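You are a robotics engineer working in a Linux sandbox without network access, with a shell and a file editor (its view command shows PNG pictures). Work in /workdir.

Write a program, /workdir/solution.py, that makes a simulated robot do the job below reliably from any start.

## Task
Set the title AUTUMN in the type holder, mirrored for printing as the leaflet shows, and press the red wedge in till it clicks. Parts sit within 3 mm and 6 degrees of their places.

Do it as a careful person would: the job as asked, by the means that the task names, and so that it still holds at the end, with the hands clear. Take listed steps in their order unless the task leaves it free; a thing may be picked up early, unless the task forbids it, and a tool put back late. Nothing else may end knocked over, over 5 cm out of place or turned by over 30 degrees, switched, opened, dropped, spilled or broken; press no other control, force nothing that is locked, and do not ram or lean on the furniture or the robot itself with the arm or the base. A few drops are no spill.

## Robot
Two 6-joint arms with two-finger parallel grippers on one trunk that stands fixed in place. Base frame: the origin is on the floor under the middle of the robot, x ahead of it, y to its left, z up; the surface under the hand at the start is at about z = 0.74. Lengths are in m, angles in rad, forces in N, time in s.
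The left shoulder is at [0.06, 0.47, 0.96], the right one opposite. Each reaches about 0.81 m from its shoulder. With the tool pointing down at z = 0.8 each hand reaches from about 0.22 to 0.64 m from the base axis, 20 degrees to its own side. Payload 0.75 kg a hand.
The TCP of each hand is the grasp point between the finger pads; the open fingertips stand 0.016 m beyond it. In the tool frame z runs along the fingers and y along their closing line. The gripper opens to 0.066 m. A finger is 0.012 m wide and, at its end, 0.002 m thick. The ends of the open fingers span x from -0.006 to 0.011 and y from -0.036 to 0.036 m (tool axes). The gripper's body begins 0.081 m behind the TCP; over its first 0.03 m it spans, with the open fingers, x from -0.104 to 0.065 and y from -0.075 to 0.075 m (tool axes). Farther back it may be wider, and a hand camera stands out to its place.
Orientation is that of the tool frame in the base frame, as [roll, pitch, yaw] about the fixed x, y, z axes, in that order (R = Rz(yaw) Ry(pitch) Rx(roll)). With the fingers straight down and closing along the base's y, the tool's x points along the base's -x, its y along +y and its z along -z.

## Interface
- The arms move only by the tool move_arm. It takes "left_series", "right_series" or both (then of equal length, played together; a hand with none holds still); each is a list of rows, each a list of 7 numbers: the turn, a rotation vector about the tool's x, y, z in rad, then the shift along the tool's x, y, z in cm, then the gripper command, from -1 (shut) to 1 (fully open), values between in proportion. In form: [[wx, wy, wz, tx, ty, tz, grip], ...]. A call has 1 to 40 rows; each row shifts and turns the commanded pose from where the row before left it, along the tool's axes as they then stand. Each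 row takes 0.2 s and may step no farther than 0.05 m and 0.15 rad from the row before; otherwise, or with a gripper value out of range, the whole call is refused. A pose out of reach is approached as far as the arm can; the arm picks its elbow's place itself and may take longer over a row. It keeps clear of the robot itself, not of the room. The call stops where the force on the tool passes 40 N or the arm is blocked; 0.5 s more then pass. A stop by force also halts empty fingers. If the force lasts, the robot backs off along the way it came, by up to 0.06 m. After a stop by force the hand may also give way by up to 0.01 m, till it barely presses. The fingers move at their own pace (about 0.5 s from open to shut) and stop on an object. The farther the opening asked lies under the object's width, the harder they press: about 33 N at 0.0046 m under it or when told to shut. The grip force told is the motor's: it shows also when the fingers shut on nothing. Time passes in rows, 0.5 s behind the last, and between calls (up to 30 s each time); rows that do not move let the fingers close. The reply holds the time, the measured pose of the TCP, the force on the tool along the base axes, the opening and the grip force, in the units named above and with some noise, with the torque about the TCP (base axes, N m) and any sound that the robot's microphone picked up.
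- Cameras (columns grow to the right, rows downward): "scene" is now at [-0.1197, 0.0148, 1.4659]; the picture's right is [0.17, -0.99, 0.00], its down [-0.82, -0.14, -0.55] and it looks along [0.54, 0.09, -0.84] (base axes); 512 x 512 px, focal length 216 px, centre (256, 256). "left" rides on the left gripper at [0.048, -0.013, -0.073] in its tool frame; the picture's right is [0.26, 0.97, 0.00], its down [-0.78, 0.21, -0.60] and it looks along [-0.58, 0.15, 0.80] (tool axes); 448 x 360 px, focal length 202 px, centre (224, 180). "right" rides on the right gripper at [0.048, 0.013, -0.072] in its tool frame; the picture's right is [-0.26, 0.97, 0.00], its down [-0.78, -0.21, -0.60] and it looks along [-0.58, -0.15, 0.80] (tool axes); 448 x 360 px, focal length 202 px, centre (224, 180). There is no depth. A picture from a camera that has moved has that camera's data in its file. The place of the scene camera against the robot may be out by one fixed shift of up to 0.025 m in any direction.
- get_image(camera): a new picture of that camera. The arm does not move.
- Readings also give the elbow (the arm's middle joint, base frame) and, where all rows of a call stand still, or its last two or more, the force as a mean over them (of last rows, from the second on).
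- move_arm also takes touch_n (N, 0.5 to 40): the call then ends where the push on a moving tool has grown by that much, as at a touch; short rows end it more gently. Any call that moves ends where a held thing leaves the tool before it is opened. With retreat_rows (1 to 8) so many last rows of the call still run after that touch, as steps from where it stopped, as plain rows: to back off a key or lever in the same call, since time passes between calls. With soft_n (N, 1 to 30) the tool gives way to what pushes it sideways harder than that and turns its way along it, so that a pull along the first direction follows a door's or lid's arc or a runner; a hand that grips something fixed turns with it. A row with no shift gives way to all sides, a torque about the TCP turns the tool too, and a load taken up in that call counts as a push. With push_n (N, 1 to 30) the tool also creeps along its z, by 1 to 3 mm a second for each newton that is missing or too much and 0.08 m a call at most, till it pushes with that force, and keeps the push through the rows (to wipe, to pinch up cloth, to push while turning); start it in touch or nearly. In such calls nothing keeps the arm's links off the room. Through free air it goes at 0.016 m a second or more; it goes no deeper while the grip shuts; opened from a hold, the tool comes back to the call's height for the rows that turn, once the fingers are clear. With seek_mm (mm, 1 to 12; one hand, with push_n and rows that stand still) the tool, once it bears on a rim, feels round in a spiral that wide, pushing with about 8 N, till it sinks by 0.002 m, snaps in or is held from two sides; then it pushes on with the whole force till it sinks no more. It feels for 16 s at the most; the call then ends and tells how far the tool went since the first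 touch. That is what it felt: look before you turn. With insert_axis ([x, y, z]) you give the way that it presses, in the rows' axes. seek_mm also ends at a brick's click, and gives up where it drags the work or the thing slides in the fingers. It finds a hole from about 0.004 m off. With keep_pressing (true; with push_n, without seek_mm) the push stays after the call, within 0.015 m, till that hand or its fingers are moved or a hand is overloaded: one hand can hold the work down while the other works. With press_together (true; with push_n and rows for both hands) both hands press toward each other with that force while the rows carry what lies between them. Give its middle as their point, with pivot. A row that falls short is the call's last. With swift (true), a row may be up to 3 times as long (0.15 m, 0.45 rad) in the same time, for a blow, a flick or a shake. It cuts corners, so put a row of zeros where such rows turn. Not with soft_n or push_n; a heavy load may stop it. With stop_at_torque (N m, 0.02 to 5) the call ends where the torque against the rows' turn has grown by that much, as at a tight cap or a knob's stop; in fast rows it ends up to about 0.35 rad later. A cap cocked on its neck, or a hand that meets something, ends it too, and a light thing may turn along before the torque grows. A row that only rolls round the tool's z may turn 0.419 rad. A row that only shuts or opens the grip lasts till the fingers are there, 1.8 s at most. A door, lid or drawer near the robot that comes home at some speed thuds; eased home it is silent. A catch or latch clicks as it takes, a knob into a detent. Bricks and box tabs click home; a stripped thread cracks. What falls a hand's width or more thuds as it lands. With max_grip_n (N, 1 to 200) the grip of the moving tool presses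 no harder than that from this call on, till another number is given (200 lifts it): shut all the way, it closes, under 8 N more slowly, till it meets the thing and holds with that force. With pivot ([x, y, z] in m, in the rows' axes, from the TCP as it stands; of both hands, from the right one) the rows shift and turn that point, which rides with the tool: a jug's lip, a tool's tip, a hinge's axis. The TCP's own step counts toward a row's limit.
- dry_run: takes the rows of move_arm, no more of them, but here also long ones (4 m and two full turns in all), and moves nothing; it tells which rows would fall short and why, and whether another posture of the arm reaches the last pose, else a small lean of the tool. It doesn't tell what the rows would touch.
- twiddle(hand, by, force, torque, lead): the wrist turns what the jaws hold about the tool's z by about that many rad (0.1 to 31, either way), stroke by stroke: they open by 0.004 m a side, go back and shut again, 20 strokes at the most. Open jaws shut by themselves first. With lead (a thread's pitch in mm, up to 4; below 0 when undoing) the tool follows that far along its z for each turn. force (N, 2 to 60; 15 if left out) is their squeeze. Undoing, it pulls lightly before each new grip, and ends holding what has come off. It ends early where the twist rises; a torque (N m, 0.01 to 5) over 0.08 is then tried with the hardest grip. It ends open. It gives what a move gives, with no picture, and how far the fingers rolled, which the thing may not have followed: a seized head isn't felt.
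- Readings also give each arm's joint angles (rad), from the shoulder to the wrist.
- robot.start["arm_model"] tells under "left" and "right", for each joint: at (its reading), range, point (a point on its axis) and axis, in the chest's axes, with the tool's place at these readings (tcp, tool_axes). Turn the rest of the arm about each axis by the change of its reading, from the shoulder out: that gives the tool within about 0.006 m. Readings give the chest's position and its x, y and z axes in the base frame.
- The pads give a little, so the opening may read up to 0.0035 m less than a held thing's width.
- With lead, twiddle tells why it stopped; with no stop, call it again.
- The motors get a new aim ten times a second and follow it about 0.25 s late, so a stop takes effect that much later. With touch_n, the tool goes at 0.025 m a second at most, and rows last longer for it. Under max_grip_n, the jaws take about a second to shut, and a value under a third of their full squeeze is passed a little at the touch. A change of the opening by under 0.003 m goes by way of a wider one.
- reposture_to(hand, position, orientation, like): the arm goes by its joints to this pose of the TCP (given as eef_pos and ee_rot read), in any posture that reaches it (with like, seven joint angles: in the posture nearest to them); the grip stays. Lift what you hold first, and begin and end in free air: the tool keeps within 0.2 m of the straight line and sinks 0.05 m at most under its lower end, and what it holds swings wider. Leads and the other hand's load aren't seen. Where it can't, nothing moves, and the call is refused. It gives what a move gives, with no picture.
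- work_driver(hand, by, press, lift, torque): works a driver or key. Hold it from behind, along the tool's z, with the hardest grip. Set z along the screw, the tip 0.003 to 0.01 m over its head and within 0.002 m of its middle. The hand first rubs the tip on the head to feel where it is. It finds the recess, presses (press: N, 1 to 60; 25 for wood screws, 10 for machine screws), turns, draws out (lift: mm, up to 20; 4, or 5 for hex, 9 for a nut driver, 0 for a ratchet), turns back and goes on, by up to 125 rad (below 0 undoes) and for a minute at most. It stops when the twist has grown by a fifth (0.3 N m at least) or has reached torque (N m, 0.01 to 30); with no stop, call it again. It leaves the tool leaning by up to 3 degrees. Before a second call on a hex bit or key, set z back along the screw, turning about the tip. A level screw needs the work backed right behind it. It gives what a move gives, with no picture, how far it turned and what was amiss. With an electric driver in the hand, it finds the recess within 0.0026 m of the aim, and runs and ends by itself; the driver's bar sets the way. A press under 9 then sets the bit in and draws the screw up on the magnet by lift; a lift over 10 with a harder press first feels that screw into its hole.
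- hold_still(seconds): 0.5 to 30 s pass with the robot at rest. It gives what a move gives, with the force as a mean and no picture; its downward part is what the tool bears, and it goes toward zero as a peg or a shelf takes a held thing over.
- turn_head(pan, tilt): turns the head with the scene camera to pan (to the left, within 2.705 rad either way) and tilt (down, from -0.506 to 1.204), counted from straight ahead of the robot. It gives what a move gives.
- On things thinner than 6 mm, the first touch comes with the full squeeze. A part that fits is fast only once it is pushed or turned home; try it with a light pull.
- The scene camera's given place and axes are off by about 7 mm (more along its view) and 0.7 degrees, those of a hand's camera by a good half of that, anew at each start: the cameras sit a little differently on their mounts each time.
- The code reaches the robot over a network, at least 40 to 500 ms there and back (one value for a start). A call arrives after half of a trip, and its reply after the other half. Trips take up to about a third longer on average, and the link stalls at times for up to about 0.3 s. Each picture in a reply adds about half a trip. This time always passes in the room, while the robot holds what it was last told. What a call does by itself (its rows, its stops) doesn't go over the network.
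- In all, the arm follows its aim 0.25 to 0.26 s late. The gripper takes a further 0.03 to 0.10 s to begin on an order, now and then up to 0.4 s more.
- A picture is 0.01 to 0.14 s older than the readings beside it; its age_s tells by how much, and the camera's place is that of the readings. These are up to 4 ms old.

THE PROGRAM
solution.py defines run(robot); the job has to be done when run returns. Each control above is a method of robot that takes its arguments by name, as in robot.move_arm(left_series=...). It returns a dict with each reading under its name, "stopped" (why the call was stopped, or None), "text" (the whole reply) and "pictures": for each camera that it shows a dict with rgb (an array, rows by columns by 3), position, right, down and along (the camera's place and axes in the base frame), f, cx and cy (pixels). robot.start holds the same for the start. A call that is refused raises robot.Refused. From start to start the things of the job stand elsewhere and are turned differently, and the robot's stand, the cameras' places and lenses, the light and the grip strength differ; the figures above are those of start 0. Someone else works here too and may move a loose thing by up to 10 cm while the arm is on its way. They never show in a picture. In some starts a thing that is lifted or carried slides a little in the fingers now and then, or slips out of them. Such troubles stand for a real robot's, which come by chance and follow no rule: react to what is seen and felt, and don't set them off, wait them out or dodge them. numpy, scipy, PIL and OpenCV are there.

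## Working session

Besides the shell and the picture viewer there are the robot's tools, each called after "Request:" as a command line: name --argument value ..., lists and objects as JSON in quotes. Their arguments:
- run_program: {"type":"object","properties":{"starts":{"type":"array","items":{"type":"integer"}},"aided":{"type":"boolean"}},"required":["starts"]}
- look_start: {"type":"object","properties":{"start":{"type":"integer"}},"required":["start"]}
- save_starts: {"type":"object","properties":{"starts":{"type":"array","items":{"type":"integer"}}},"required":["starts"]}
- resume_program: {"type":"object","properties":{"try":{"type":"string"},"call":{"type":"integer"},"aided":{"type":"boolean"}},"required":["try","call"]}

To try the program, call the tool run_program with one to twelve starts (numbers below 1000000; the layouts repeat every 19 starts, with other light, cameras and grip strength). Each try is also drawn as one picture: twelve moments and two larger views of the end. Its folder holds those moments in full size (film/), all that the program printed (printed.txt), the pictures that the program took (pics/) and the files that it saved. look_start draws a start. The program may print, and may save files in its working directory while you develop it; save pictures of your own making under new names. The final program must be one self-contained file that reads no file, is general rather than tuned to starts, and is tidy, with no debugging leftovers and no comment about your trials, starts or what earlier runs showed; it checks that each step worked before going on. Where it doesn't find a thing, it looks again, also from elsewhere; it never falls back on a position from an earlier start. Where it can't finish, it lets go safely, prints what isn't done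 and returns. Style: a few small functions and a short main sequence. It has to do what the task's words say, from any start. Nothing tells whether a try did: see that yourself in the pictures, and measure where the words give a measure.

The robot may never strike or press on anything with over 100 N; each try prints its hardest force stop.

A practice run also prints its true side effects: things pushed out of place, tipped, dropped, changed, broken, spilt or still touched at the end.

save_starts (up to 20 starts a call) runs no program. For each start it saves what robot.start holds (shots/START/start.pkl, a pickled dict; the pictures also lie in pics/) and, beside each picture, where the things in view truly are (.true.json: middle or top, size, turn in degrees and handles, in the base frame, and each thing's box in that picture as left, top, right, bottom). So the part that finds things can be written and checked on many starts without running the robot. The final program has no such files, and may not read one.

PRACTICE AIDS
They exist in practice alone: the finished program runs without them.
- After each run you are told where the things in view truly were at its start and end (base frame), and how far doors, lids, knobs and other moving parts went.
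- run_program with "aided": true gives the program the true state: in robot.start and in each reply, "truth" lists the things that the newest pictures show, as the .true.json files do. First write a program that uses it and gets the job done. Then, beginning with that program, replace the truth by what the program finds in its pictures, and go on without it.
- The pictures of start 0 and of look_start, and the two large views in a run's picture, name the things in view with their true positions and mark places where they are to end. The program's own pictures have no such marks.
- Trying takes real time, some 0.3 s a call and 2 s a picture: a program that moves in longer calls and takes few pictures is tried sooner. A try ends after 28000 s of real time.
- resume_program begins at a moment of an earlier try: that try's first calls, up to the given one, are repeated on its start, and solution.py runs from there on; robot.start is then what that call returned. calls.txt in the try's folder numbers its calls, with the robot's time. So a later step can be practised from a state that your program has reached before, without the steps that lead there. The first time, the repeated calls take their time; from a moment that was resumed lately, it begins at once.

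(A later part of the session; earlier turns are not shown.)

```bash
cd /workdir; cat src/p1*.py src/p2*.py src/p3*.py
```

```text
"""Sets the title AUTUMN, mirrored, in the type holder and presses the wedge in till it clicks.

The hand cameras measure every thing by its edges, and one Kalman filter keeps the things' poses
together with the errors of the arms' readings. Poses are 4 x 4 matrices, in metres and radians.
"""
import itertools
from collections import namedtuple

import cv2
import numpy as np
from numpy.linalg import inv, norm
from scipy.spatial.transform import Rotation

MM, DEG = 1e-3, np.pi / 180
TABLE = 0.74
TITLE = "AUTUMN"


# ---------------------------------------------------------------- geometry

def pose(shift=(0, 0, 0), turn=(0, 0, 0)):
    T = np.eye(4)
    T[:3, :3], T[:3, 3] = cv2.Rodrigues(np.array(turn, float))[0], shift
    return T


def roll(angle):
    return pose(turn=(angle, 0, 0))


def pitch(angle):
    return pose(turn=(0, angle, 0))


def yaw(angle):
    return pose(turn=(0, 0, angle))


def gap(A, B):
    """Shift and turn that lead from pose A to pose B, in A's axes."""
    D = inv(A) @ B
    return np.r_[D[:3, 3], cv2.Rodrigues(D[:3, :3])[0].ravel()]


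def apply(T, points):
    return np.asarray(points) @ T[:3, :3].T + T[:3, 3]


def grid(*axes):
    return np.stack(np.meshgrid(*axes, indexing="ij"), -1).reshape(-1, len(axes)).astype(float)


def spread(mm, deg):
    """Standard deviations of a pose, from millimetres and degrees."""
    return np.r_[np.ones(3) * mm * MM, np.ones(3) * deg * DEG]


# ---------------------------------------------------------------- the arms' kinematics

SIGN = {"left": -1, "right": 1}
UPPER_ARM, FOREARM, HAND, CRANK = 0.30594, 0.3, 0.1998, 0.1974


def shoulder(side):
    return np.array([0.06, -0.47 * SIGN[side], 0.96])


def forward(side, q):
    s = SIGN[side]
    elbow = pose(shoulder(side), (0, 0, s * q[0])) @ pitch(q[1] + CRANK) @ pose((0, 0, UPPER_ARM), (0, q[2] - CRANK, 0))
    return elbow @ pose((0, 0, FOREARM), (0, 0, s * q[3])) @ pitch(q[4]) @ pose((0, 0, HAND), (0, 0, s * q[5]))


def inverse(side, T):
    """Joint angles for a tool pose; the elbow comes out straight where the pose is too far."""
    s, wrist = SIGN[side], T[:3, 3] - HAND * T[:3, 2] - shoulder(side)
    bend = np.arccos(np.clip((wrist @ wrist - UPPER_ARM ** 2 - FOREARM ** 2) / (2 * UPPER_ARM * FOREARM), -1, 1))
    swing = np.arctan2(wrist[1], wrist[0])
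    lift = np.arccos(wrist[2] / norm(wrist)) - np.arctan2(FOREARM * np.sin(bend), UPPER_ARM + FOREARM * np.cos(bend))
    W = (yaw(swing) @ pitch(lift + bend)).T @ T
    return np.array([s * swing, lift - CRANK, bend + CRANK, s * np.arctan2(W[1, 2], W[0, 2]),
                     np.arccos(np.clip(W[2, 2], -1, 1)), s * np.arctan2(W[2, 1], -W[2, 0])])


# ---------------------------------------------------------------- shapes (given in mm)

WIDTH = dict(A=25, U=23, T=21, M=31, N=27, W=35, V=19, wedge=14)
DEPTH, BODY, TYPE_HIGH = 30, 21, 23
FLOOR, RAIL_TOP, RAIL_IN, RAIL_OUT, STOP, END = 13, 22, 16, 23.3, 84, 97
WEDGE_PROFILE = [-3.5, 0, 3.5, 0, 7, 8, 7, 19.5, -7, 19.5, -7, 8]
GLYPHS = dict(
    A=[[-2, 12.6, 1.8, 12.6, 9.6, -10.5, 11.4, -10.7, 11.4, -12.5, 4.6, -12.5, 4.6, -10.7, 6.9, -10.3, 5, -4.2, -2.2, -4.2,
        -3.9, -10.3, -1.4, -10.7, -1.4, -12.5, -10.6, -12.5, -10.6, -10.7, -8.7, -10.2], [1.3, 7.2, -1.2, -1.9, 4.1, -1.9]],
    U=[[-10, 12.5, -3, 12.5, -3, 10.6, -5.2, 10.2, -5.2, -5, -3.8, -8, -1, -9.2, 2, -8, 3.3, -5, 3.3, 10.2, 0.6, 10.6, 0.6, 12.5,
        10.3, 12.5, 10.3, 10.6, 8.4, 10.2, 8.4, -5, 6.5, -9.7, 3.5, -11.9, 0, -12.5, -3.5, -11.7, -6, -9.3, -7.5, -5, -7.5, 10.2, -10, 10.6]],
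    T=[[-9.2, 12.5, 9.2, 12.5, 9.2, 5.2, 7.4, 5.2, 6.6, 9.7, 2.4, 9.7, 2.4, -10.1, 5.3, -10.6, 5.3, -12.5, -5.3, -12.5, -5.3, -10.6,
        -2.4, -10.1, -2.4, 9.7, -6.6, 9.7, -7.4, 5.2, -9.2, 5.2]],
    M=[[-14.2, 12.5, -6, 12.5, 0.2, -2.5, 5.7, 12.5, 14, 12.5, 14, 10.6, 11.2, 10, 11.2, -10, 14, -10.6, 14, -12.5, 6, -12.5, 6, -10.6,
        8.8, -10, 8.8, 6, 2, -12.5, 0.3, -12.5, -6.4, 5.8, -6.4, -10, -3.5, -10.6, -3.5, -12.5, -14.2, -12.5, -14.2, -10.6, -11.7, -10,
        -11.7, 10, -14.2, 10.6]],
    N=[[-12, 12.5, -3.5, 12.5, -3.5, 10.6, -6.3, 10, -6.3, -1.7, 4.5, 12.5, 12.2, 12.5, 12.2, 10.6, 9.1, 10, 9.1, -10, 12.2, -10.6,
        12.2, -12.5, 3.7, -12.5, 3.7, -10.6, 6.4, -10, 6.3, 6.2, -6.3, -12.5, -8.9, -12.5, -8.9, 10, -12, 10.6]],
    W=[[-16.1, 12.5, -8.4, 12.5, -8.4, 10.6, -11.2, 10, -7.9, -2, -2.9, 10.4, -0.6, 10.4, 4.7, -2, 8.8, 10, 6.2, 10.6, 6.2, 12.5,
        16.1, 12.5, 16.1, 10.6, 14.2, 10, 7.2, -12.5, 4.8, -12.5, -0.4, 1.8, -5.4, -12.5, -7.8, -12.5, -14, 10, -16.1, 10.6]],
    V=[[-8, 12.5, -3.4, 12.5, -3.4, 10.6, -4.5, 10, -1.2, -3, 2.5, 10, 1.2, 10.6, 1.2, 12.5, 8, 12.5, 8, 10.6, 6.8, 10, 0.9, -12.5,
        -0.9, -12.5, -6.7, 10, -8, 10.6]])

# Mixes of red, green and blue that are greater inside an outline than outside; GREY: either way.
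WARM, RED, INK, DARK, GREY = (0.7, 0, -0.7), (0.4, -0.8, 0.4), (-0.7, 0, 0.7), (-0.08, -0.08, -0.08), (0, 0, 0)

# edges: per short piece its two ends, the normals of its two faces and its tint. solids: boxes that hide things.
Shape = namedtuple("Shape", "edges solids corners glyph")


def edge(a, b, normal, other_normal, tint, length=4):
    ends = np.linspace(a, b, int(np.ceil(norm(np.subtract(b, a)) / length)) + 1) * MM
    return [(p, q, normal, other_normal, tint) for p, q in zip(ends, ends[1:])]


def prism(outline, low, high, tint, length=4):
    """Edge pieces of an upright prism whose outline runs clockwise."""
    points, pieces = np.reshape(outline, (-1, 2)).astype(float), []
    normals = [np.array([a[1] - b[1], b[0] - a[0], 0]) / norm(b - a) for a, b in zip(points, np.roll(points, -1, 0))]
    for i, (a, b) in enumerate(zip(points, np.roll(points, -1, 0))):
        if norm(b - a) > 2:
            pieces += edge([*a, high], [*b, high], normals[i], (0, 0, 1), tint, length)
            pieces += edge([*a, low], [*b, low], normals[i], (0, 0, -1), tint, length)
        if high - low > 5:
            pieces += edge([*a, low], [*a, high], normals[i], normals[i - 1], tint, length)
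    return pieces


def box(x, y, z, tint, length=4):
    return prism([x[0], y[0], x[0], y[1], x[1], y[1], x[1], y[0]], *z, tint, length)


def block_shape(letter):
    body = ((-WIDTH[letter] / 2, WIDTH[letter] / 2), (-DEPTH / 2, DEPTH / 2), (0, BODY))
    edges = box(*body, WARM) + [piece for line in GLYPHS[letter] for piece in prism(line, BODY, TYPE_HIGH, INK)]
    glyph = [[np.c_[np.reshape(line, (-1, 2)), np.full(len(line) // 2, z)] * MM for line in GLYPHS[letter]] for z in (BODY, TYPE_HIGH)]
    return Shape(np.array(edges), np.array([body]) * MM, grid(*body) * MM, glyph)


def wedge_shape():
    profile = np.reshape(WEDGE_PROFILE, (-1, 2))[::-1]
    edges = np.array(prism(profile, -14.5, 14.5, RED))
    edges[:, :4] = apply(roll(np.pi / 2), edges[:, :4])
    corners = np.array([(x, y, z) for x, z in profile for y in (-14.5, 14.5)])
    return Shape(edges, np.array([((-7, 7), (-14.5, 14.5), (0, 19.5))]) * MM, corners * MM, [])


def holder_shape():
    parts = [((-END, END), (-30, 30), (0, FLOOR), GREY), ((STOP, END), (-RAIL_IN, RAIL_IN), (FLOOR, 26.5), WARM),
             ((-END, END), (RAIL_IN, RAIL_OUT), (FLOOR, RAIL_TOP), GREY), ((-END, -STOP), (-RAIL_IN, RAIL_IN), (FLOOR, RAIL_TOP), RED),
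             ((-END, END), (-RAIL_OUT, -RAIL_IN), (FLOOR, RAIL_TOP), GREY)]
    edges = np.array([piece for part in parts for piece in box(*part, 8 if part[3] is GREY else 4)])
    off_table = edges[:, :2, 2].max(1) > 0
    return Shape(edges[off_table], np.array([part[:3] for part in parts]) * MM, grid((-END, END), (-30, 30), (0, 27)) * MM, [])


FINGER_BACK, FINGER_FRONT = ((-2.9, 0.1, 15), (-18.9, 4.5, -30)), ((7, 3.2, 15), (12.7, 14.3, -12))


def finger_points(points, opening, sign):
    """Points of one finger, given outward from its pad, in the tool's frame (mm)."""
    return (np.array(points, float) + (0, opening / MM / 2, 0)) * (1, sign, 1)


def fingers_shape(opening):
    """The lines where the fingers stand out against the table, as the hand's camera sees them."""
    edges = []
    for s in (-1, 1):
        for line, outward in ((FINGER_BACK, (0, -s, 0)), (FINGER_FRONT, (0, 0.3 * s, 1)), (((-1.4, 0, 16), (5.5, 0, 16)), (0, -s, 1))):
            edges += edge(*finger_points(line, opening, s), outward, (0, 0, 0), DARK)
    return Shape(np.array(edges), [], None, [])


SHAPES = {**{letter: block_shape(letter) for letter in GLYPHS}, "wedge": wedge_shape(), "holder": holder_shape()}


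# ---------------------------------------------------------------- measuring in one picture

Fit = namedtuple("Fit", "pose rows misses matched count")
WINDOW, PLAY = 48, 8


class View:
    """A hand camera's picture, balanced to grey, with its colour classes. Poses here are in the camera's frame."""

    def __init__(self, picture):
        rgb = picture["rgb"].astype(np.float32)
        pixels = rgb.reshape(-1, 3)[::7] + 1
        pale = pixels[np.ptp(pixels, axis=1) < 0.25 * pixels.max(1)]
        pale = pale[pale.sum(1) >= 0.6 * np.percentile(pale.sum(1), 95)]
        self.rgb = rgb / np.median(pale / pale.mean(1, keepdims=True), axis=0) * (160 / np.median(pale))
        self.rgb = self.rgb.astype(np.float32)
        self.focal, self.centre = picture["f"], np.array([picture["cx"], picture["cy"]]) - 0.5
        r, g, b = cv2.GaussianBlur(self.rgb, (0, 0), 0.6).transpose(2, 0, 1)
        self.warmth, self.redness = (r - b) / (r + 15), (r - 2 * g + b) / (r + 15)
        self.free = np.ones(rgb.shape[:2], np.uint8)
        relief = cv2.morphologyEx(g, cv2.MORPH_GRADIENT, np.ones((3, 3)))
        self.plain = (self.warmth < 0.16) & (g > 75) & (relief < 16)

    @property
    def bare(self):
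        """The pixels that show an even, pale surface."""
        return self.plain * self.free

    def project(self, points):
        return points[..., :2] / np.maximum(points[..., 2:], 0.01) * self.focal + self.centre

    def sample(self, image, pixels):
        """Values of an image at these pixels, zero outside it."""
        u, v = np.round(pixels).astype(int).T
        inside = (u > 2) & (v > 2) & (u < image.shape[1] - 3) & (v < image.shape[0] - 3)
        return image[v * inside, u * inside] * inside

    def cover(self, points, margin):
        """Rules out the pixels behind the hull of these points."""
        hull = cv2.convexHull(np.round(self.project(points)).astype(np.int32))
        cv2.fillConvexPoly(self.free, hull, 0)
        cv2.polylines(self.free, [hull], True, 0, 2 * margin + 1)


def hidden(points, blockers):
    """Which points lie behind one of the (shape, pose) pairs."""
    behind = np.zeros(len(points), bool)
    for shape, T in blockers:
        eye, local = inv(T)[:3, 3], apply(inv(T), points)
        for solid in shape.solids:
            passes = (solid + (0.1 * MM, -0.1 * MM) - local[..., None]) / (eye - local + 1e-12)[..., None]
            behind |= np.maximum(passes.min(2).max(1), 0) < np.minimum(passes.max(2).min(1), 1)
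    return behind


def visible_edges(view, shape, T, blockers, masked):
    """The edge pieces that should show, and whether each lies on an outline or is a crease."""
    edges = shape.edges
    middle = edges[:, :2].mean(1)
    front = np.einsum("nfk,nk->nf", edges[:, 2:4], inv(T)[:3, 3] - middle) > 0
    outline = (front[:, 0] != front[:, 1]) | ~edges[:, 3].any(1)
    keep = outline | (front.all(1) & (edges[:, 4, 0] >= 0))
    ends = apply(T, edges[:, :2])
    pixels = view.project(ends)
    keep &= (ends[..., 2].min(1) > 0.025) & (norm(pixels[:, 0] - pixels[:, 1], axis=1) > 1.2)
    keep &= view.sample(view.free if masked else np.ones_like(view.free), pixels.mean(1)) > 0
    keep[keep] = ~hidden(ends[keep].reshape(-1, 3), blockers + [(shape, T)]).reshape(-1, 2).any(1)
    return edges[keep], outline[keep]


def find_edges(view, edges, outline, T, radius):
    """Looks across each piece for its step in colour: gives normals, the steps' places along them, and weights."""
    ends = view.project(apply(T, edges[:, :2]))
    along, middle = ends[:, 1] - ends[:, 0], ends.mean(1)
    normal = along[:, ::-1] * (1, -1) / norm(along, axis=1, keepdims=True)
    outside = view.project(apply(T, edges[:, :2].mean(1) + MM * edges[:, 2:4].sum(1))) - middle
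    normal *= np.where((outside * normal).sum(1, keepdims=True) < 0, -1, 1)
    offsets = np.arange(-2 * radius - 3, 2 * radius + 4) / 2
    xy = middle[:, None, None] + normal[:, None, None] * offsets[:, None, None] + along[:, None, None] * np.linspace(-0.35, 0.35, 4)[:, None]
    strip = cv2.remap(view.rgb, xy.reshape(len(edges), -1, 2).astype(np.float32), None, cv2.INTER_CUBIC, borderMode=cv2.BORDER_REPLICATE)
    profile = strip.reshape(len(edges), len(offsets), -1, 3).mean(2)
    fall = profile[:, :-2] - profile[:, 2:]
    signed = outline & edges[:, 4].any(1)
    step = np.where(signed[:, None], np.einsum("nok,nk->no", fall, edges[:, 4]), np.abs(fall.mean(2)))
    before, here, after = step[:, :-2], step[:, 1:-1], step[:, 2:]
    merit = np.minimum(here, 25) * (here >= before) * (here > after) * np.exp(-(offsets[2:-2] / radius) ** 2)
    best = np.arange(len(edges)), merit.argmax(1)
    offset = offsets[2:-2][best[1]] + 0.25 * (before - after)[best] / np.minimum((before - 2 * here + after)[best], -1e-6)
    weight = np.minimum(here[best] / 12, 1) * (merit[best] > 2) * np.where(outline | ~edges[:, 4].any(1), 1, 0.4)
    return normal, (middle * normal).sum(1) + np.where(weight > 0, offset, 0), weight


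def fit_edges(view, shape, guess, doubt, blockers, radii, masked=True):
    """Moves a shape from a guess (with that covariance) onto its edges in the picture."""
    T, stiffness = guess, inv(doubt)
    edges, outline = visible_edges(view, shape, T, blockers, masked)
    for n, radius in enumerate(radii):
        if n == len(radii) - 2:
            edges, outline = visible_edges(view, shape, T, blockers, masked)
        if len(edges) < 8:
            return Fit(guess, None, None, 0, 0)
        normal, place, weight = find_edges(view, edges, outline, T, radius)
        middle = edges[:, :2].mean(1)
        for scale in (radius / 2, radius / 3, radius / 4):
            points = apply(T, middle)
            miss = place - (view.project(points) * normal).sum(1)
            pull = np.c_[normal, -(normal * points[:, :2]).sum(1) / points[:, 2]] * view.focal / points[:, 2:] @ T[:3, :3]
            trust = weight / np.sqrt(1 + (miss / scale) ** 2) / (0.3 + scale)
            rows, misses = np.c_[pull, np.cross(middle, pull)] * trust[:, None], miss * trust
            change = np.linalg.solve(rows.T @ rows + stiffness, rows.T @ misses - stiffness @ gap(guess, T))
            T = T @ pose(change[:3], change[3:])
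    Q, R = np.linalg.qr(rows)
    sharp = outline | ~edges[:, 4].any(1)
    matched = ((weight > 0) & (np.abs(miss) < 0.9))[sharp]
    return Fit(T, R, Q.T @ (misses - rows @ change), matched.mean() if sharp.any() else 0, sharp.sum())


def best_fit(view, shape, guess, doubt, blockers, masked=True):
    """Fits from the guess and, unless that is plainly right, from beside it: parallel edges can mislead."""
    doubt, fits = doubt + np.diag(spread(0.7, 0.5) ** 2), []
    for shift in ((0, 0), (0, 3), (0, -3), (3, 0), (-3, 0)):
        fits.append(fit_edges(view, shape, guess @ pose((shift[0] * MM, shift[1] * MM, 0)), doubt, blockers, (5, 4, 3, 2, 2), masked))
        if fits[-1].matched > 0.8 or fits[0].count < 15:
            break
    return max(fits, key=lambda fit: fit.matched)


def evidence(view, kind):
    """From +1 where a pixel has the colour of this kind of part to -1 where it hasn't."""
    if kind == "wedge":
        return np.clip((view.redness - 0.3) / 0.15, -1, 1)
    return np.clip(np.minimum((view.warmth - 0.31) / 0.14, (0.3 - view.redness) / 0.1), -1, 1)


def sketch(shape, T, to_window):
    """For each pixel of a small window, its shares of the part's sides, its top and its letter."""
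    def pixels(points):
        return np.round((to_window(apply(T, points)) * 3 + 1) * 16).astype(np.int32)

    canvas = np.zeros((3 * WINDOW, 3 * WINDOW, 3), np.uint8)
    cv2.fillConvexPoly(canvas, cv2.convexHull(pixels(shape.corners)), (255, 0, 0), shift=4)
    cv2.fillConvexPoly(canvas, cv2.convexHull(pixels(shape.corners[shape.corners[:, 2] > 0.015])), (0, 255, 0), shift=4)
    for layer in shape.glyph:
        cv2.fillPoly(canvas, [pixels(line) for line in layer], (0, 0, 255), shift=4)
    return cv2.resize(canvas, (WINDOW, WINDOW), interpolation=cv2.INTER_AREA).astype(np.float32) / 255


def match_sketches(view, guesses, usable):
    """Slides each (kind, pose) guess over one spot of the picture: gives (gain, kind, pose), the best first."""
    kind, T = guesses[0]
    centre = apply(T, SHAPES[kind].corners.mean(0))
    zoom = WINDOW / 0.054 * centre[2] ** 2 / view.focal / norm(centre)
    corner = view.project(centre) * zoom - WINDOW / 2
    shift = np.float32([[zoom, 0, PLAY - corner[0]], [0, zoom, PLAY - corner[1]]])
    colour, red, weight = (cv2.warpAffine(image.astype(np.float32), shift, (WINDOW + 2 * PLAY,) * 2)
                           for image in (evidence(view, kind), view.rgb[..., 0], usable))
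    light = np.clip((red / np.percentile(np.r_[red[colour * weight > 0], 1], 85) - 0.7) / 0.15, -1, 1)
    seen = np.dstack([colour, np.minimum(colour, light), -light]).astype(np.float32) * weight[..., None]
    found = []
    for kind, T in guesses:
        drawn = sketch(SHAPES[kind], T, lambda points: view.project(points) * zoom - corner)
        _, gain, _, best = cv2.minMaxLoc(cv2.matchTemplate(seen, drawn, cv2.TM_CCORR))
        found.append((gain, kind, pose(np.r_[np.subtract(best, PLAY) / zoom * centre[2] / view.focal, 0]) @ T))
    return sorted(found, key=lambda entry: -entry[0])


def blobs(mask, smallest=25):
    """Middles and areas of the patches of a mask."""
    mask = cv2.morphologyEx(mask.astype(np.uint8), cv2.MORPH_CLOSE, np.ones((3, 3)))
    _, _, stats, middles = cv2.connectedComponentsWithStats(mask)
    return [(middle, area) for middle, area in zip(middles[1:], stats[1:, 4]) if area >= smallest]
```

```bash
cd /workdir; cat src/p4*.py src/p5*.py
```

```text
# ---------------------------------------------------------------- what is known

class Belief:
    """A Kalman filter over small errors; each user owns some of its columns."""

    def __init__(self):
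        self.x, self.P = np.zeros(0), np.zeros((0, 0))

    def add(self, sigma):
        cols = np.arange(len(sigma)) + len(self.x)
        self.x, self.P = np.pad(self.x, (0, len(sigma))), np.pad(self.P, (0, len(sigma)))
        self.blur(cols, sigma)
        return cols

    def blur(self, cols, sigma, keep=1.0):
        """Keeps that share of these errors and adds new doubt to them."""
        self.x[cols] *= keep
        self.P[cols] *= keep
        self.P[:, cols] *= keep
        self.P[cols, cols] += np.square(sigma)

    def expect(self, predict, cols):
        """A predicted pose, its slope in the errors, and its covariance."""
        T, slope = predict(), np.zeros((6, len(self.x)))
        for col in cols:
            self.x[col] += 1e-3
            slope[:, col] = gap(T, predict()) / 1e-3
            self.x[col] -= 1e-3
        return T, slope, slope @ self.P @ slope.T

    def absorb(self, predict, cols, fit, sigma, gate=30):
        """Takes in a fitted pose, unless it is too far from the predicted one."""
        T, slope, doubt = self.expect(predict, cols)
        surprise = fit.rows @ gap(T, fit.pose) + fit.misses
        weight = inv(fit.rows @ (doubt + np.diag(sigma ** 2)) @ fit.rows.T + np.eye(6))
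        if surprise @ weight @ surprise > gate:
            return False
        link = self.P @ (fit.rows @ slope).T
        self.x += link @ weight @ surprise
        self.P -= link @ weight @ link.T
        self.P = (self.P + self.P.T) / 2
        return True


LYING = spread((6, 6, 0.1), (0.1, 0.1, 8))


class Thing:
    """The holder or a part. It rides with its parent: an arm, the holder, or nothing."""

    def __init__(self, belief, kind, T):
        self.belief, self.kind, self.own = belief, kind, belief.add(np.zeros(6))
        self.clarity, self.seen = 0, False
        self.put(T, LYING)

    @property
    def shape(self):
        return SHAPES[self.kind]

    @property
    def cols(self):
        return np.r_[self.own, self.parent.cols] if self.parent else self.own

    def put(self, T, sigma, parent=None):
        self.base, self.parent = T, parent
        self.belief.blur(self.own, sigma, keep=0)

    def local(self):
        error = self.belief.x[self.own]
        T = pose(turn=error[3:]) @ self.base
        T[:3, 3] = self.base[:3, 3] + error[:3]
        return T

    def pose(self):
        return self.parent.pose() @ self.local() if self.parent else self.local()

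    def top(self):
        return apply(self.pose(), self.shape.corners)[:, 2].max() + (TYPE_HIGH - BODY) * MM * bool(self.shape.glyph)


# ---------------------------------------------------------------- an arm

class Setback(Exception):
    """A step didn't work: look again and begin it anew."""


WOBBLE = spread(0.7, 0.3)
BACKLASH = np.array([6, 26, 15, 5, 6, 7]) / 1000
JOINT_RANGE = np.array([(-1.2, 2.4), (-1.5, 1.19), (0.35, 2.9), (-2.95, 2.95), (0.3, 2.1), (-2.95, 2.95)])


def camera_mount(side):
    s = SIGN[side]
    T = pose((0.0483, 0.013 * s, -0.0724))
    T[:3, :3] = Rotation.from_matrix([[-0.2558 * s, -0.776, -0.5767], [0.9667, -0.2053 * s, -0.1526 * s], [0, -0.5965, 0.8026]]).as_matrix()
    return T


class Arm:
    """q holds the motors' angles and aim their command. A joint that moves one way trails its aim by lead[way]."""

    def __init__(self, robot, side, belief):
        self.robot, self.side, self.belief = robot, side, belief
        self.cols = belief.add(np.r_[np.array([0.8, 0.6, 0.7, 2.8, 2.3, 2.3]) * DEG, spread(4, 0.1), spread(1.3, 0.3), WOBBLE])
        self.mount_cols = belief.add(spread((2, 2, 5), 0.4))
        self.nominal_mount, self.q, self.grip = camera_mount(side), None, 1.0
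        self.read(robot.start)
        self.begin_anew()

    def begin_anew(self):
        """Takes the command to be where the arm stands, as it is at the start and after a stop."""
        self.aim, self.heading = self.q.copy(), np.zeros(6)
        self.lead = {way: way * BACKLASH / 2 for way in (1, -1)}

    def read(self, reply):
        """Takes the motors' angles and the opening from a reply."""
        T = pose(reply[self.side + "_eef_pos"], Rotation.from_euler("xyz", reply[self.side + "_ee_rot"]).as_rotvec())
        self.stand(inverse(self.side, T))
        self.opening, self.reply = reply[self.side + "_grip_width"], reply

    def stand(self, q):
        """Takes on new angles. The farther they are from the old, the less the passing errors stay the same."""
        if self.q is not None:
            keep = np.exp(-norm(q - self.q) / 0.7)
            self.belief.blur(self.cols[-6:], WOBBLE * np.sqrt(1 - keep ** 2) + spread(0.05, 0.02), keep)
        self.q = q

    def pose(self, q=None):
        """Where the tool truly is at these motor angles."""
        e = self.belief.x[self.cols]
        tool = forward(self.side, (self.q if q is None else q) + e[:6])
        return pose(e[6:9], e[9:12]) @ tool @ pose(e[12:15] + e[18:21], e[15:18] + e[21:24])

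    def angles(self, T):
        """The motor angles that truly bring the tool to a pose."""
        e = self.belief.x[self.cols]
        return inverse(self.side, inv(pose(e[6:9], e[9:12])) @ T @ inv(pose(e[12:15] + e[18:21], e[15:18] + e[21:24]))) - e[:6]

    def reserve(self, T):
        """How far the joints stay from their limits at a pose; below zero it is out of reach."""
        q = self.angles(T)
        return min((q - JOINT_RANGE[:, 0]).min(), (JOINT_RANGE[:, 1] - q).min())

    def mount(self):
        e = self.belief.x[self.mount_cols]
        return self.nominal_mount @ pose(e[:3], e[3:])

    def camera(self, q=None):
        return self.pose(q) @ self.mount()

    def send(self, aims, pace=0.03, **options):
        """Leads the command through these joint angles, at most `pace` metres a row, and eases into the last."""
        rows, T = [], forward(self.side, self.aim)
        for aim in aims:
            count = max(norm(gap(T, forward(self.side, aim))[:3]) / pace, np.abs(aim - self.aim).sum() / 0.14)
            shares = np.linspace(0, 1, int(count) + 2)[1:]
            if aim is aims[-1] and count > 0.3:
                shares = np.r_[shares[:-1], 1 - shares[0] * np.array([0.4, 0.1, 0])]
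            for share in shares:
                change = gap(T, forward(self.side, self.aim + share * (aim - self.aim)))
                rows.append([*change[3:].tolist(), *(100 * change[:3]).tolist(), self.grip])
                T = T @ pose(change[:3], change[3:])
            self.aim = aim
        rows = rows or [[0] * 6 + [self.grip]]
        for first in range(0, len(rows), 40):
            self.read(self.robot.move_arm(**{self.side + "_series": rows[first:first + 40]}, **options))
            if self.reply["stopped"] or "out of reach" in self.reply["text"]:
                self.begin_anew()
                raise Setback(f"the {self.side} arm was stopped: {self.reply['stopped'] or 'out of reach'}")

    def follow(self, path, pace=0.03):
        """Moves through these motor angles, taking up each joint's backlash as it turns round."""
        aims, begin, heading = [], self.q, self.heading
        for start, end in zip([self.q] + path, path):
            way = np.sign(end - start) * (np.abs(end - start) > 1e-4)
            aim = (aims or [self.aim])[-1]
            turned = np.where((way == 0) | (way == heading), aim, start + np.where(way > 0, self.lead[1], self.lead[-1]))
            aims += [turned] * bool(np.abs(turned - aim).max() > 0.004 and norm(end - start) > 0.004) + [turned + end - start]
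            heading = np.where(way == 0, heading, way)
        self.send(aims, pace)
        slid = (self.q - (start if len(path) == 1 else np.where(np.abs(end - start) > 0.02, start, self.q))) * way > 0.0015
        self.heading = np.where(slid | (heading == self.heading), heading, 0)
        for way, lead in self.lead.items():
            lead[heading == way] = (self.aim - self.q + way * 0.06 * BACKLASH * (self.heading == 0))[heading == way]
            if norm(self.q - begin) > 0.1:
                self.lead[-way][heading == way] = (lead - way * BACKLASH)[heading == way]

    def settle(self, target, point=np.eye(4), tolerance=spread(1, 1), tries=6):
        """Creeps up on a pose of a point that rides with the tool, by the joints that promise most."""
        for _ in range(tries):
            T = self.pose() @ point
            miss = gap(T, target) / tolerance
            if np.abs(miss).max() < 1:
                return True
            slope = np.array([gap(T, self.pose(self.q + step) @ point) / tolerance for step in np.eye(6) * 1e-3]).T / 1e-3
            choices = []
            for joints in list(itertools.product((0, 1), repeat=6))[1:]:
                change = np.linalg.lstsq(slope * joints, miss, rcond=None)[0] * joints
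                doubt = np.where(np.sign(change) == self.heading, 0, 0.06 * BACKLASH) + 0.03 * np.abs(change) + 2e-4
                choices.append((np.square(slope @ change - miss).sum() + np.square(slope * joints * doubt).sum() / 2, change))
            self.follow([self.q + min(choices, key=lambda choice: choice[0])[1]], pace=0.008)
        return False

    def set_opening(self, opening):
        self.grip = float(np.clip(opening / 0.033 - 1, -1, 1))
        self.send([])
```

```bash
cd /workdir; cat src/p6*.py src/p7*.py
```

```text
# ---------------------------------------------------------------- the things on the table

FINGER_HULL = [*FINGER_BACK, *FINGER_FRONT, (-3, 0, 16), (7, 0, 16), (-31, 8, -65), (16, 18, -26), (6, 70, -34), (-31, 70, -65)]
GOOD_MATCH, CLEAR = 0.6, 1400


def clarity(view, T):
    """Pixels per metre on a level face at this pose, up to what is enough for reading it."""
    return min(view.focal * np.sqrt(abs(T[:3, 2] @ T[:3, 3]) / max(T[2, 3], 0.03) ** 3), CLEAR)


class World:
    def __init__(self, robot):
        self.belief, self.table = Belief(), Table()
        self.arms = [Arm(robot, side, self.belief) for side in SIGN]
        self.robot, self.active, self.holder, self.parts = robot, None, None, []

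    def things(self):
        return self.parts + [self.holder] * (self.holder is not None)

    def held(self, arm):
        return [thing for thing in self.things() if thing.parent is arm]

    def heights(self, but=None):
        return self.table.heights([thing for thing in self.things() if thing is not but and not isinstance(thing.parent, Arm)])

    def glance(self, arm):
        """Takes a picture with this arm's camera and measures the fingers and the holder in it."""
        view = View(self.robot.get_image(camera=arm.side)["pictures"][arm.side])
        self.measure_fingers(view, arm)
        if not (self.holder and self.follow(view, arm, self.holder)):
            self.find_holder(view, arm)
        return view

    def study(self, view, arm):
        """Brings the parts and the table's map up to date with a picture."""
        for part in self.parts:
            self.follow(view, arm, part)
        self.find_parts(view, arm)
        self.table.add(view, arm.camera(), [thing for thing in self.things() if not isinstance(thing.parent, Arm)])

    def look(self, arm):
        self.study(self.glance(arm), arm)

    def observation(self, arm, thing):
        """How a thing's pose in the arm's camera follows from the errors, and from which."""
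        return lambda: inv(arm.camera()) @ thing.pose(), np.unique(np.r_[arm.cols, arm.mount_cols, thing.cols])

    def blockers(self, arm, but=None):
        return [(thing.shape, inv(arm.camera()) @ thing.pose()) for thing in self.things() if thing is not but]

    def absorb(self, arm, thing, fit):
        far = norm(fit.pose[:3, 3])
        return self.belief.absorb(*self.observation(arm, thing), fit, spread(0.1 + 2 * far, 0.15 if thing is self.holder else 0.7))

    def measure_fingers(self, view, arm):
        """Finds how the camera sits against the empty fingers, and masks them."""
        observation = lambda: inv(arm.mount()), arm.mount_cols
        guess, _, doubt = self.belief.expect(*observation)
        if np.trace(doubt[:3, :3]) > (0.3 * MM) ** 2 and not self.held(arm):
            fit = fit_edges(view, fingers_shape(arm.opening), guess, doubt + np.diag(spread(0.3, 0.1) ** 2), [], (14, 10, 6, 3, 2, 2))
            if fit.matched > GOOD_MATCH:
                self.belief.absorb(*observation, fit, spread(0.25, 0.1))
        for s in (-1, 1):
            view.cover(apply(inv(arm.mount()), finger_points(FINGER_HULL, arm.opening, s) * MM), 3)

    def follow(self, view, arm, thing):
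        """Measures a known thing near where it is expected."""
        thing.seen = False
        if view.sample(np.ones_like(view.free), view.project(apply(inv(arm.camera()) @ thing.pose(), thing.shape.corners))).any():
            guess, _, doubt = self.belief.expect(*self.observation(arm, thing))
            if np.trace(doubt[:3, :3]) < (10 * MM) ** 2:
                fit = best_fit(view, thing.shape, guess, doubt, self.blockers(arm, thing), thing.parent is not arm)
                thing.seen = fit.matched > GOOD_MATCH and fit.count > 20 and self.absorb(arm, thing, fit)
        return thing.seen

    def on_level(self, view, arm, pixel, height):
        """The point at that height over the table that a pixel shows; None if that is no place for work."""
        camera = arm.camera()
        ray = camera[:3, :3] @ np.r_[(pixel - view.centre) / view.focal, 1]
        point = camera[:3, 3] + ray * (TABLE + height - camera[2, 3]) / ray[2]
        within = 0.15 < point[0] < 0.7 and abs(point[1]) < 0.5 and at(self.table.leaflet, point) == 0
        return point if within and ray[2] < -0.5 * norm(ray) else None

    def find_holder(self, view, arm):
        """Looks for a red and a brass stop at the holder's length from each other."""
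        ends = [[self.on_level(view, arm, middle, 0.021) for middle, _ in blobs(mask * view.free)]
                for mask in (view.redness > 0.35, (view.redness < -0.07) & (view.warmth > 0.4))]
        for red, brass in itertools.product(*ends):
            if red is None or brass is None or abs(norm(brass - red) / ((STOP + END) * MM) - 1) > 0.2:
                continue
            eye = arm.camera()[:3, 3]
            middle = eye + ((red + brass) / 2 - eye) * (STOP + END) * MM / norm(brass - red)
            guess = pose(middle - (0, 0, 0.021)) @ yaw(np.arctan2(*(brass - red)[1::-1]))
            inside = [(part.shape, inv(arm.camera()) @ guess @ part.local()) for part in self.parts if part.parent is self.holder is not None]
            fit = best_fit(view, SHAPES["holder"], inv(arm.camera()) @ guess, np.diag(spread(5, 4) ** 2), inside)
            if fit.matched > GOOD_MATCH and fit.count > 60:
                known, self.holder = self.holder, self.holder or Thing(self.belief, "holder", guess)
                self.holder.seen = known and self.absorb(arm, known, fit) or self.place(arm, self.holder, fit)
                return

    def place(self, arm, thing, fit):
        """Takes a thing as lying on the table where a fit shows it."""
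        T = arm.camera() @ fit.pose
        thing.put(pose((T[0, 3], T[1, 3], TABLE)) @ yaw(np.arctan2(T[1, 0], T[0, 0])), LYING)
        return self.absorb(arm, thing, fit)

    def unexplained(self, view, arm, things):
        """The free pixels that none of these things covers."""
        free, view.free = view.free, view.free.copy()
        for thing in things:
            view.cover(apply(inv(arm.camera()) @ thing.pose(), thing.shape.corners), 2)
        usable, view.free = view.free, free
        return usable

    def find_parts(self, view, arm):
        """Reads the wooden and red patches that no known thing accounts for, and forgets parts that are gone."""
        for kinds, high in ((list(GLYPHS), 0.015), (["wedge"], 0.012)):
            known = [thing for thing in self.things() if thing.parent or thing is self.holder
                     or thing.seen and thing.clarity > 0.75 * clarity(view, inv(arm.camera()) @ thing.pose())]
            usable = self.unexplained(view, arm, known)
            for middle, area in blobs((evidence(view, kinds[0]) > 0) * usable):
                point = self.on_level(view, arm, middle, high)
                if point is not None:
                    depth = apply(inv(arm.camera()), point)
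                    if 200 < area * depth[2] ** 3 / norm(depth) / (MM * view.focal) ** 2 < 2400:
                        self.read_part(view, arm, kinds, np.r_[point[:2], TABLE], usable)
        for part in list(self.parts):
            if not part.seen and not part.parent and self.is_gone(view, arm, part):
                self.parts.remove(part)

    def read_part(self, view, arm, kinds, point, usable):
        """Finds which part lies at a point, and how. A reading from a clearer view isn't overruled."""
        to_camera = inv(arm.camera())
        clear = clarity(view, to_camera @ pose(point))
        old = next((part for part in self.parts if not part.parent and part.kind in kinds and norm(part.pose()[:3, 3] - point) < 0.028), None)
        if old and clear < 0.8 * old.clarity:
            kinds = [old.kind]
        guesses = [(kind, to_camera @ pose(point) @ yaw(angle * DEG)) for kind in kinds for angle in range(0, 360, 12)]
        blockers = [(thing.shape, to_camera @ thing.pose()) for thing in self.things() if thing.seen and thing is not old]
        rough = [(kind, fit_edges(view, SHAPES[kind], T, np.diag(spread(3, (2, 2, 5)) ** 2), blockers, (3, 2, 2)).pose)
                 for _, kind, T in match_sketches(view, guesses, usable)[:4]]
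        _, kind, T = match_sketches(view, rough, usable)[0]
        if kind == "wedge" and old and abs(gap(to_camera @ old.pose(), T)[5]) > np.pi / 2:
            T = T @ yaw(np.pi)
        fit = fit_edges(view, SHAPES[kind], T, np.diag(spread(3, 2) ** 2), blockers, (2, 2, 2))
        if fit.matched < 0.65 or view.sample(view.free, view.project(apply(fit.pose, SHAPES[kind].corners))).mean() < 0.8:
            return
        part = old or Thing(self.belief, kind, arm.camera() @ fit.pose)
        same = old and old.kind == kind and abs(gap(to_camera @ old.pose(), fit.pose)[5]) < 0.3
        part.kind, part.clarity = kind, max(clear, part.clarity if same else 0)
        part.seen = same and (part.seen or self.absorb(arm, part, fit)) or self.place(arm, part, fit)
        if part.seen and not old:
            self.parts.append(part)

    def is_gone(self, view, arm, part):
        """Whether the place of a part is in plain view and shows nothing of its colour."""
        points = apply(inv(arm.camera()) @ part.pose(), (part.shape.corners * 3 + part.shape.corners.mean(0)) / 4)
        pixels = view.project(points)
        in_view = (view.sample(view.free, pixels) > 0) & ~hidden(points, self.blockers(arm, part))
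        return in_view.all() and points[:, 2].max() < 0.3 and (view.sample(evidence(view, part.kind), pixels) > 0).mean() < 0.2


# ---------------------------------------------------------------- free space

MAP_CORNER, MAP_SIZE = np.array([0.0, -0.7]), (1400, 800)    # cells of 1 mm; rows run along y
CLUTTER_HEIGHT, LEAFLET_SLOPE = 0.075, np.tan(26 * DEG)


def cells(points):
    """Column and row on the table's map."""
    return np.clip(np.round((points[..., :2] - MAP_CORNER) / MM).astype(np.int32), 0, np.array(MAP_SIZE[::-1]) - 1)


def at(table_map, points):
    column, row = cells(np.asarray(points)).T
    return table_map[row, column]


def onto_table(view, camera, image):
    """An image laid onto the table's map; zero where the camera doesn't see the table."""
    to_camera = inv(camera) @ np.array([[MM, 0, MAP_CORNER[0]], [0, MM, MAP_CORNER[1]], [0, 0, TABLE], [0, 0, 1]])
    lens = np.array([[view.focal, 0, view.centre[0]], [0, view.focal, view.centre[1]], [0, 0, 1]])
    laid = cv2.warpPerspective(image.astype(np.float32), lens @ to_camera[:3], MAP_SIZE[::-1], flags=cv2.WARP_INVERSE_MAP | cv2.INTER_LINEAR)
    depth = to_camera[2, 0] * np.arange(MAP_SIZE[1]) + to_camera[2, 1] * np.arange(MAP_SIZE[0])[:, None] + to_camera[2, 2]
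    return laid * ((depth > 0.03) & (depth < 0.5))


class Table:
    """Maps of the table: where it was seen bare, where there is room for a part, and how high the leaflet stands."""

    def __init__(self):
        self.bare, self.roomy = np.zeros((2, *MAP_SIZE), np.uint8)
        self.leaflet = np.zeros(MAP_SIZE, np.float32)

    def find_leaflet(self, shots, holder):
        """Finds the line behind the holder where the grey table turns to cream paper."""
        lines, ys = grid(holder[0] + np.arange(30, 260, 2) * MM, np.arange(-0.1, 0.11, 0.02)), np.linspace(-0.14, 0.14, 29)
        merit = np.zeros(len(lines))
        for view, camera in shots:
            sides = []
            for offset in (-5 * MM, 5 * MM):
                xs = lines[:, :1] + lines[:, 1:] * ys + offset
                pixels = view.project(apply(inv(camera), np.c_[xs.ravel(), np.tile(ys + holder[1], len(lines)), np.full(xs.size, TABLE)]))
                sides.append((view.sample(view.warmth, pixels), view.sample(view.bare, pixels) > 0))
            rise = np.clip(sides[1][0] - sides[0][0], -0.06, 0.06) * sides[0][1] * sides[1][1]
            merit += rise.reshape(len(lines), -1).sum(1)
        foot, slant = lines[merit.argmax()]
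        x, y = np.meshgrid(MAP_CORNER[0] + np.arange(MAP_SIZE[1]) * MM, MAP_CORNER[1] + np.arange(MAP_SIZE[0]) * MM)
        self.leaflet = np.maximum((x - foot - slant * (y - holder[1]) + 5 * MM) / LEAFLET_SLOPE, 0).astype(np.float32)

    def add(self, view, camera, things):
        """Enters what a picture shows. Known things count as bare table, since they are drawn where they stand."""
        laid = (onto_table(view, camera, view.bare) > 0.5).astype(np.uint8)
        for thing in things:
            draw_thing(laid, thing, 1, 8)
        self.bare |= laid
        self.roomy |= (cv2.distanceTransform(laid, cv2.DIST_L2, 3) > 24) & (self.leaflet == 0)

    def clutter(self):
        """Where something unknown stands."""
        extent = np.zeros_like(self.bare)
        if self.roomy.any():
            cv2.fillConvexPoly(extent, cv2.convexHull(cv2.findNonZero(self.roomy[::4, ::4].copy())) * 4, 1)
        return cv2.morphologyEx(extent & ~self.bare, cv2.MORPH_OPEN, np.ones((13, 13)))

    def heights(self, things):
        """A map of how high things stand over the table."""
        heights = np.zeros(MAP_SIZE, np.float32)
        for thing in sorted(things, key=Thing.top):
            draw_thing(heights, thing, thing.top() - TABLE, 2)
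        return np.maximum(np.maximum(heights, self.leaflet), cv2.dilate(self.clutter(), np.ones((17, 17))) * np.float32(CLUTTER_HEIGHT))


def draw_thing(table_map, thing, value, margin):
    hull = cv2.convexHull(cells(apply(thing.pose(), thing.shape.corners)))
    cv2.fillConvexPoly(table_map, hull, value)
    cv2.polylines(table_map, [hull], True, value, 2 * margin)


FINGER_SECTIONS = [(16, -3.5, 7.5, 3), (8, -6, 9, 6.5), (0, -9, 11, 10), (-12, -13, 13, 15), (-30, -19, 17, 25), (-55, -28, 24, 40)]
FINGER = np.vstack([grid(np.linspace(back, front, 4), (0, thick), [z]) for z, back, front, thick in FINGER_SECTIONS])
HAND_BODY = MM * np.vstack([grid((-30, 0, 30), np.linspace(-75, 75, 9), (-81, -111)),      # the fingers' rail
                            grid((45, 68), (-30, 0, 30), (-70, -111)),                     # the camera
                            grid([-104], (-24, 0, 24), (-92, -115)), grid([-65], (-24, 0, 24), [-81]),
                            grid((-40, 40), (-45, 45), (-150, -200, -240))])               # the wrist


def hand_points(opening, tips=True):
    """Points on the hand's outside, in the tool's frame."""
    finger = FINGER if tips else FINGER[FINGER[:, 2] < -20]
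    return np.vstack([HAND_BODY] + [finger_points(finger, opening, s) * MM for s in (-1, 1)])


def clearance(heights, T, points):
    """How high these points of the tool stay over whatever is under them."""
    points = apply(T, points)
    return (points[:, 2] - TABLE - at(heights, points)).min()
```

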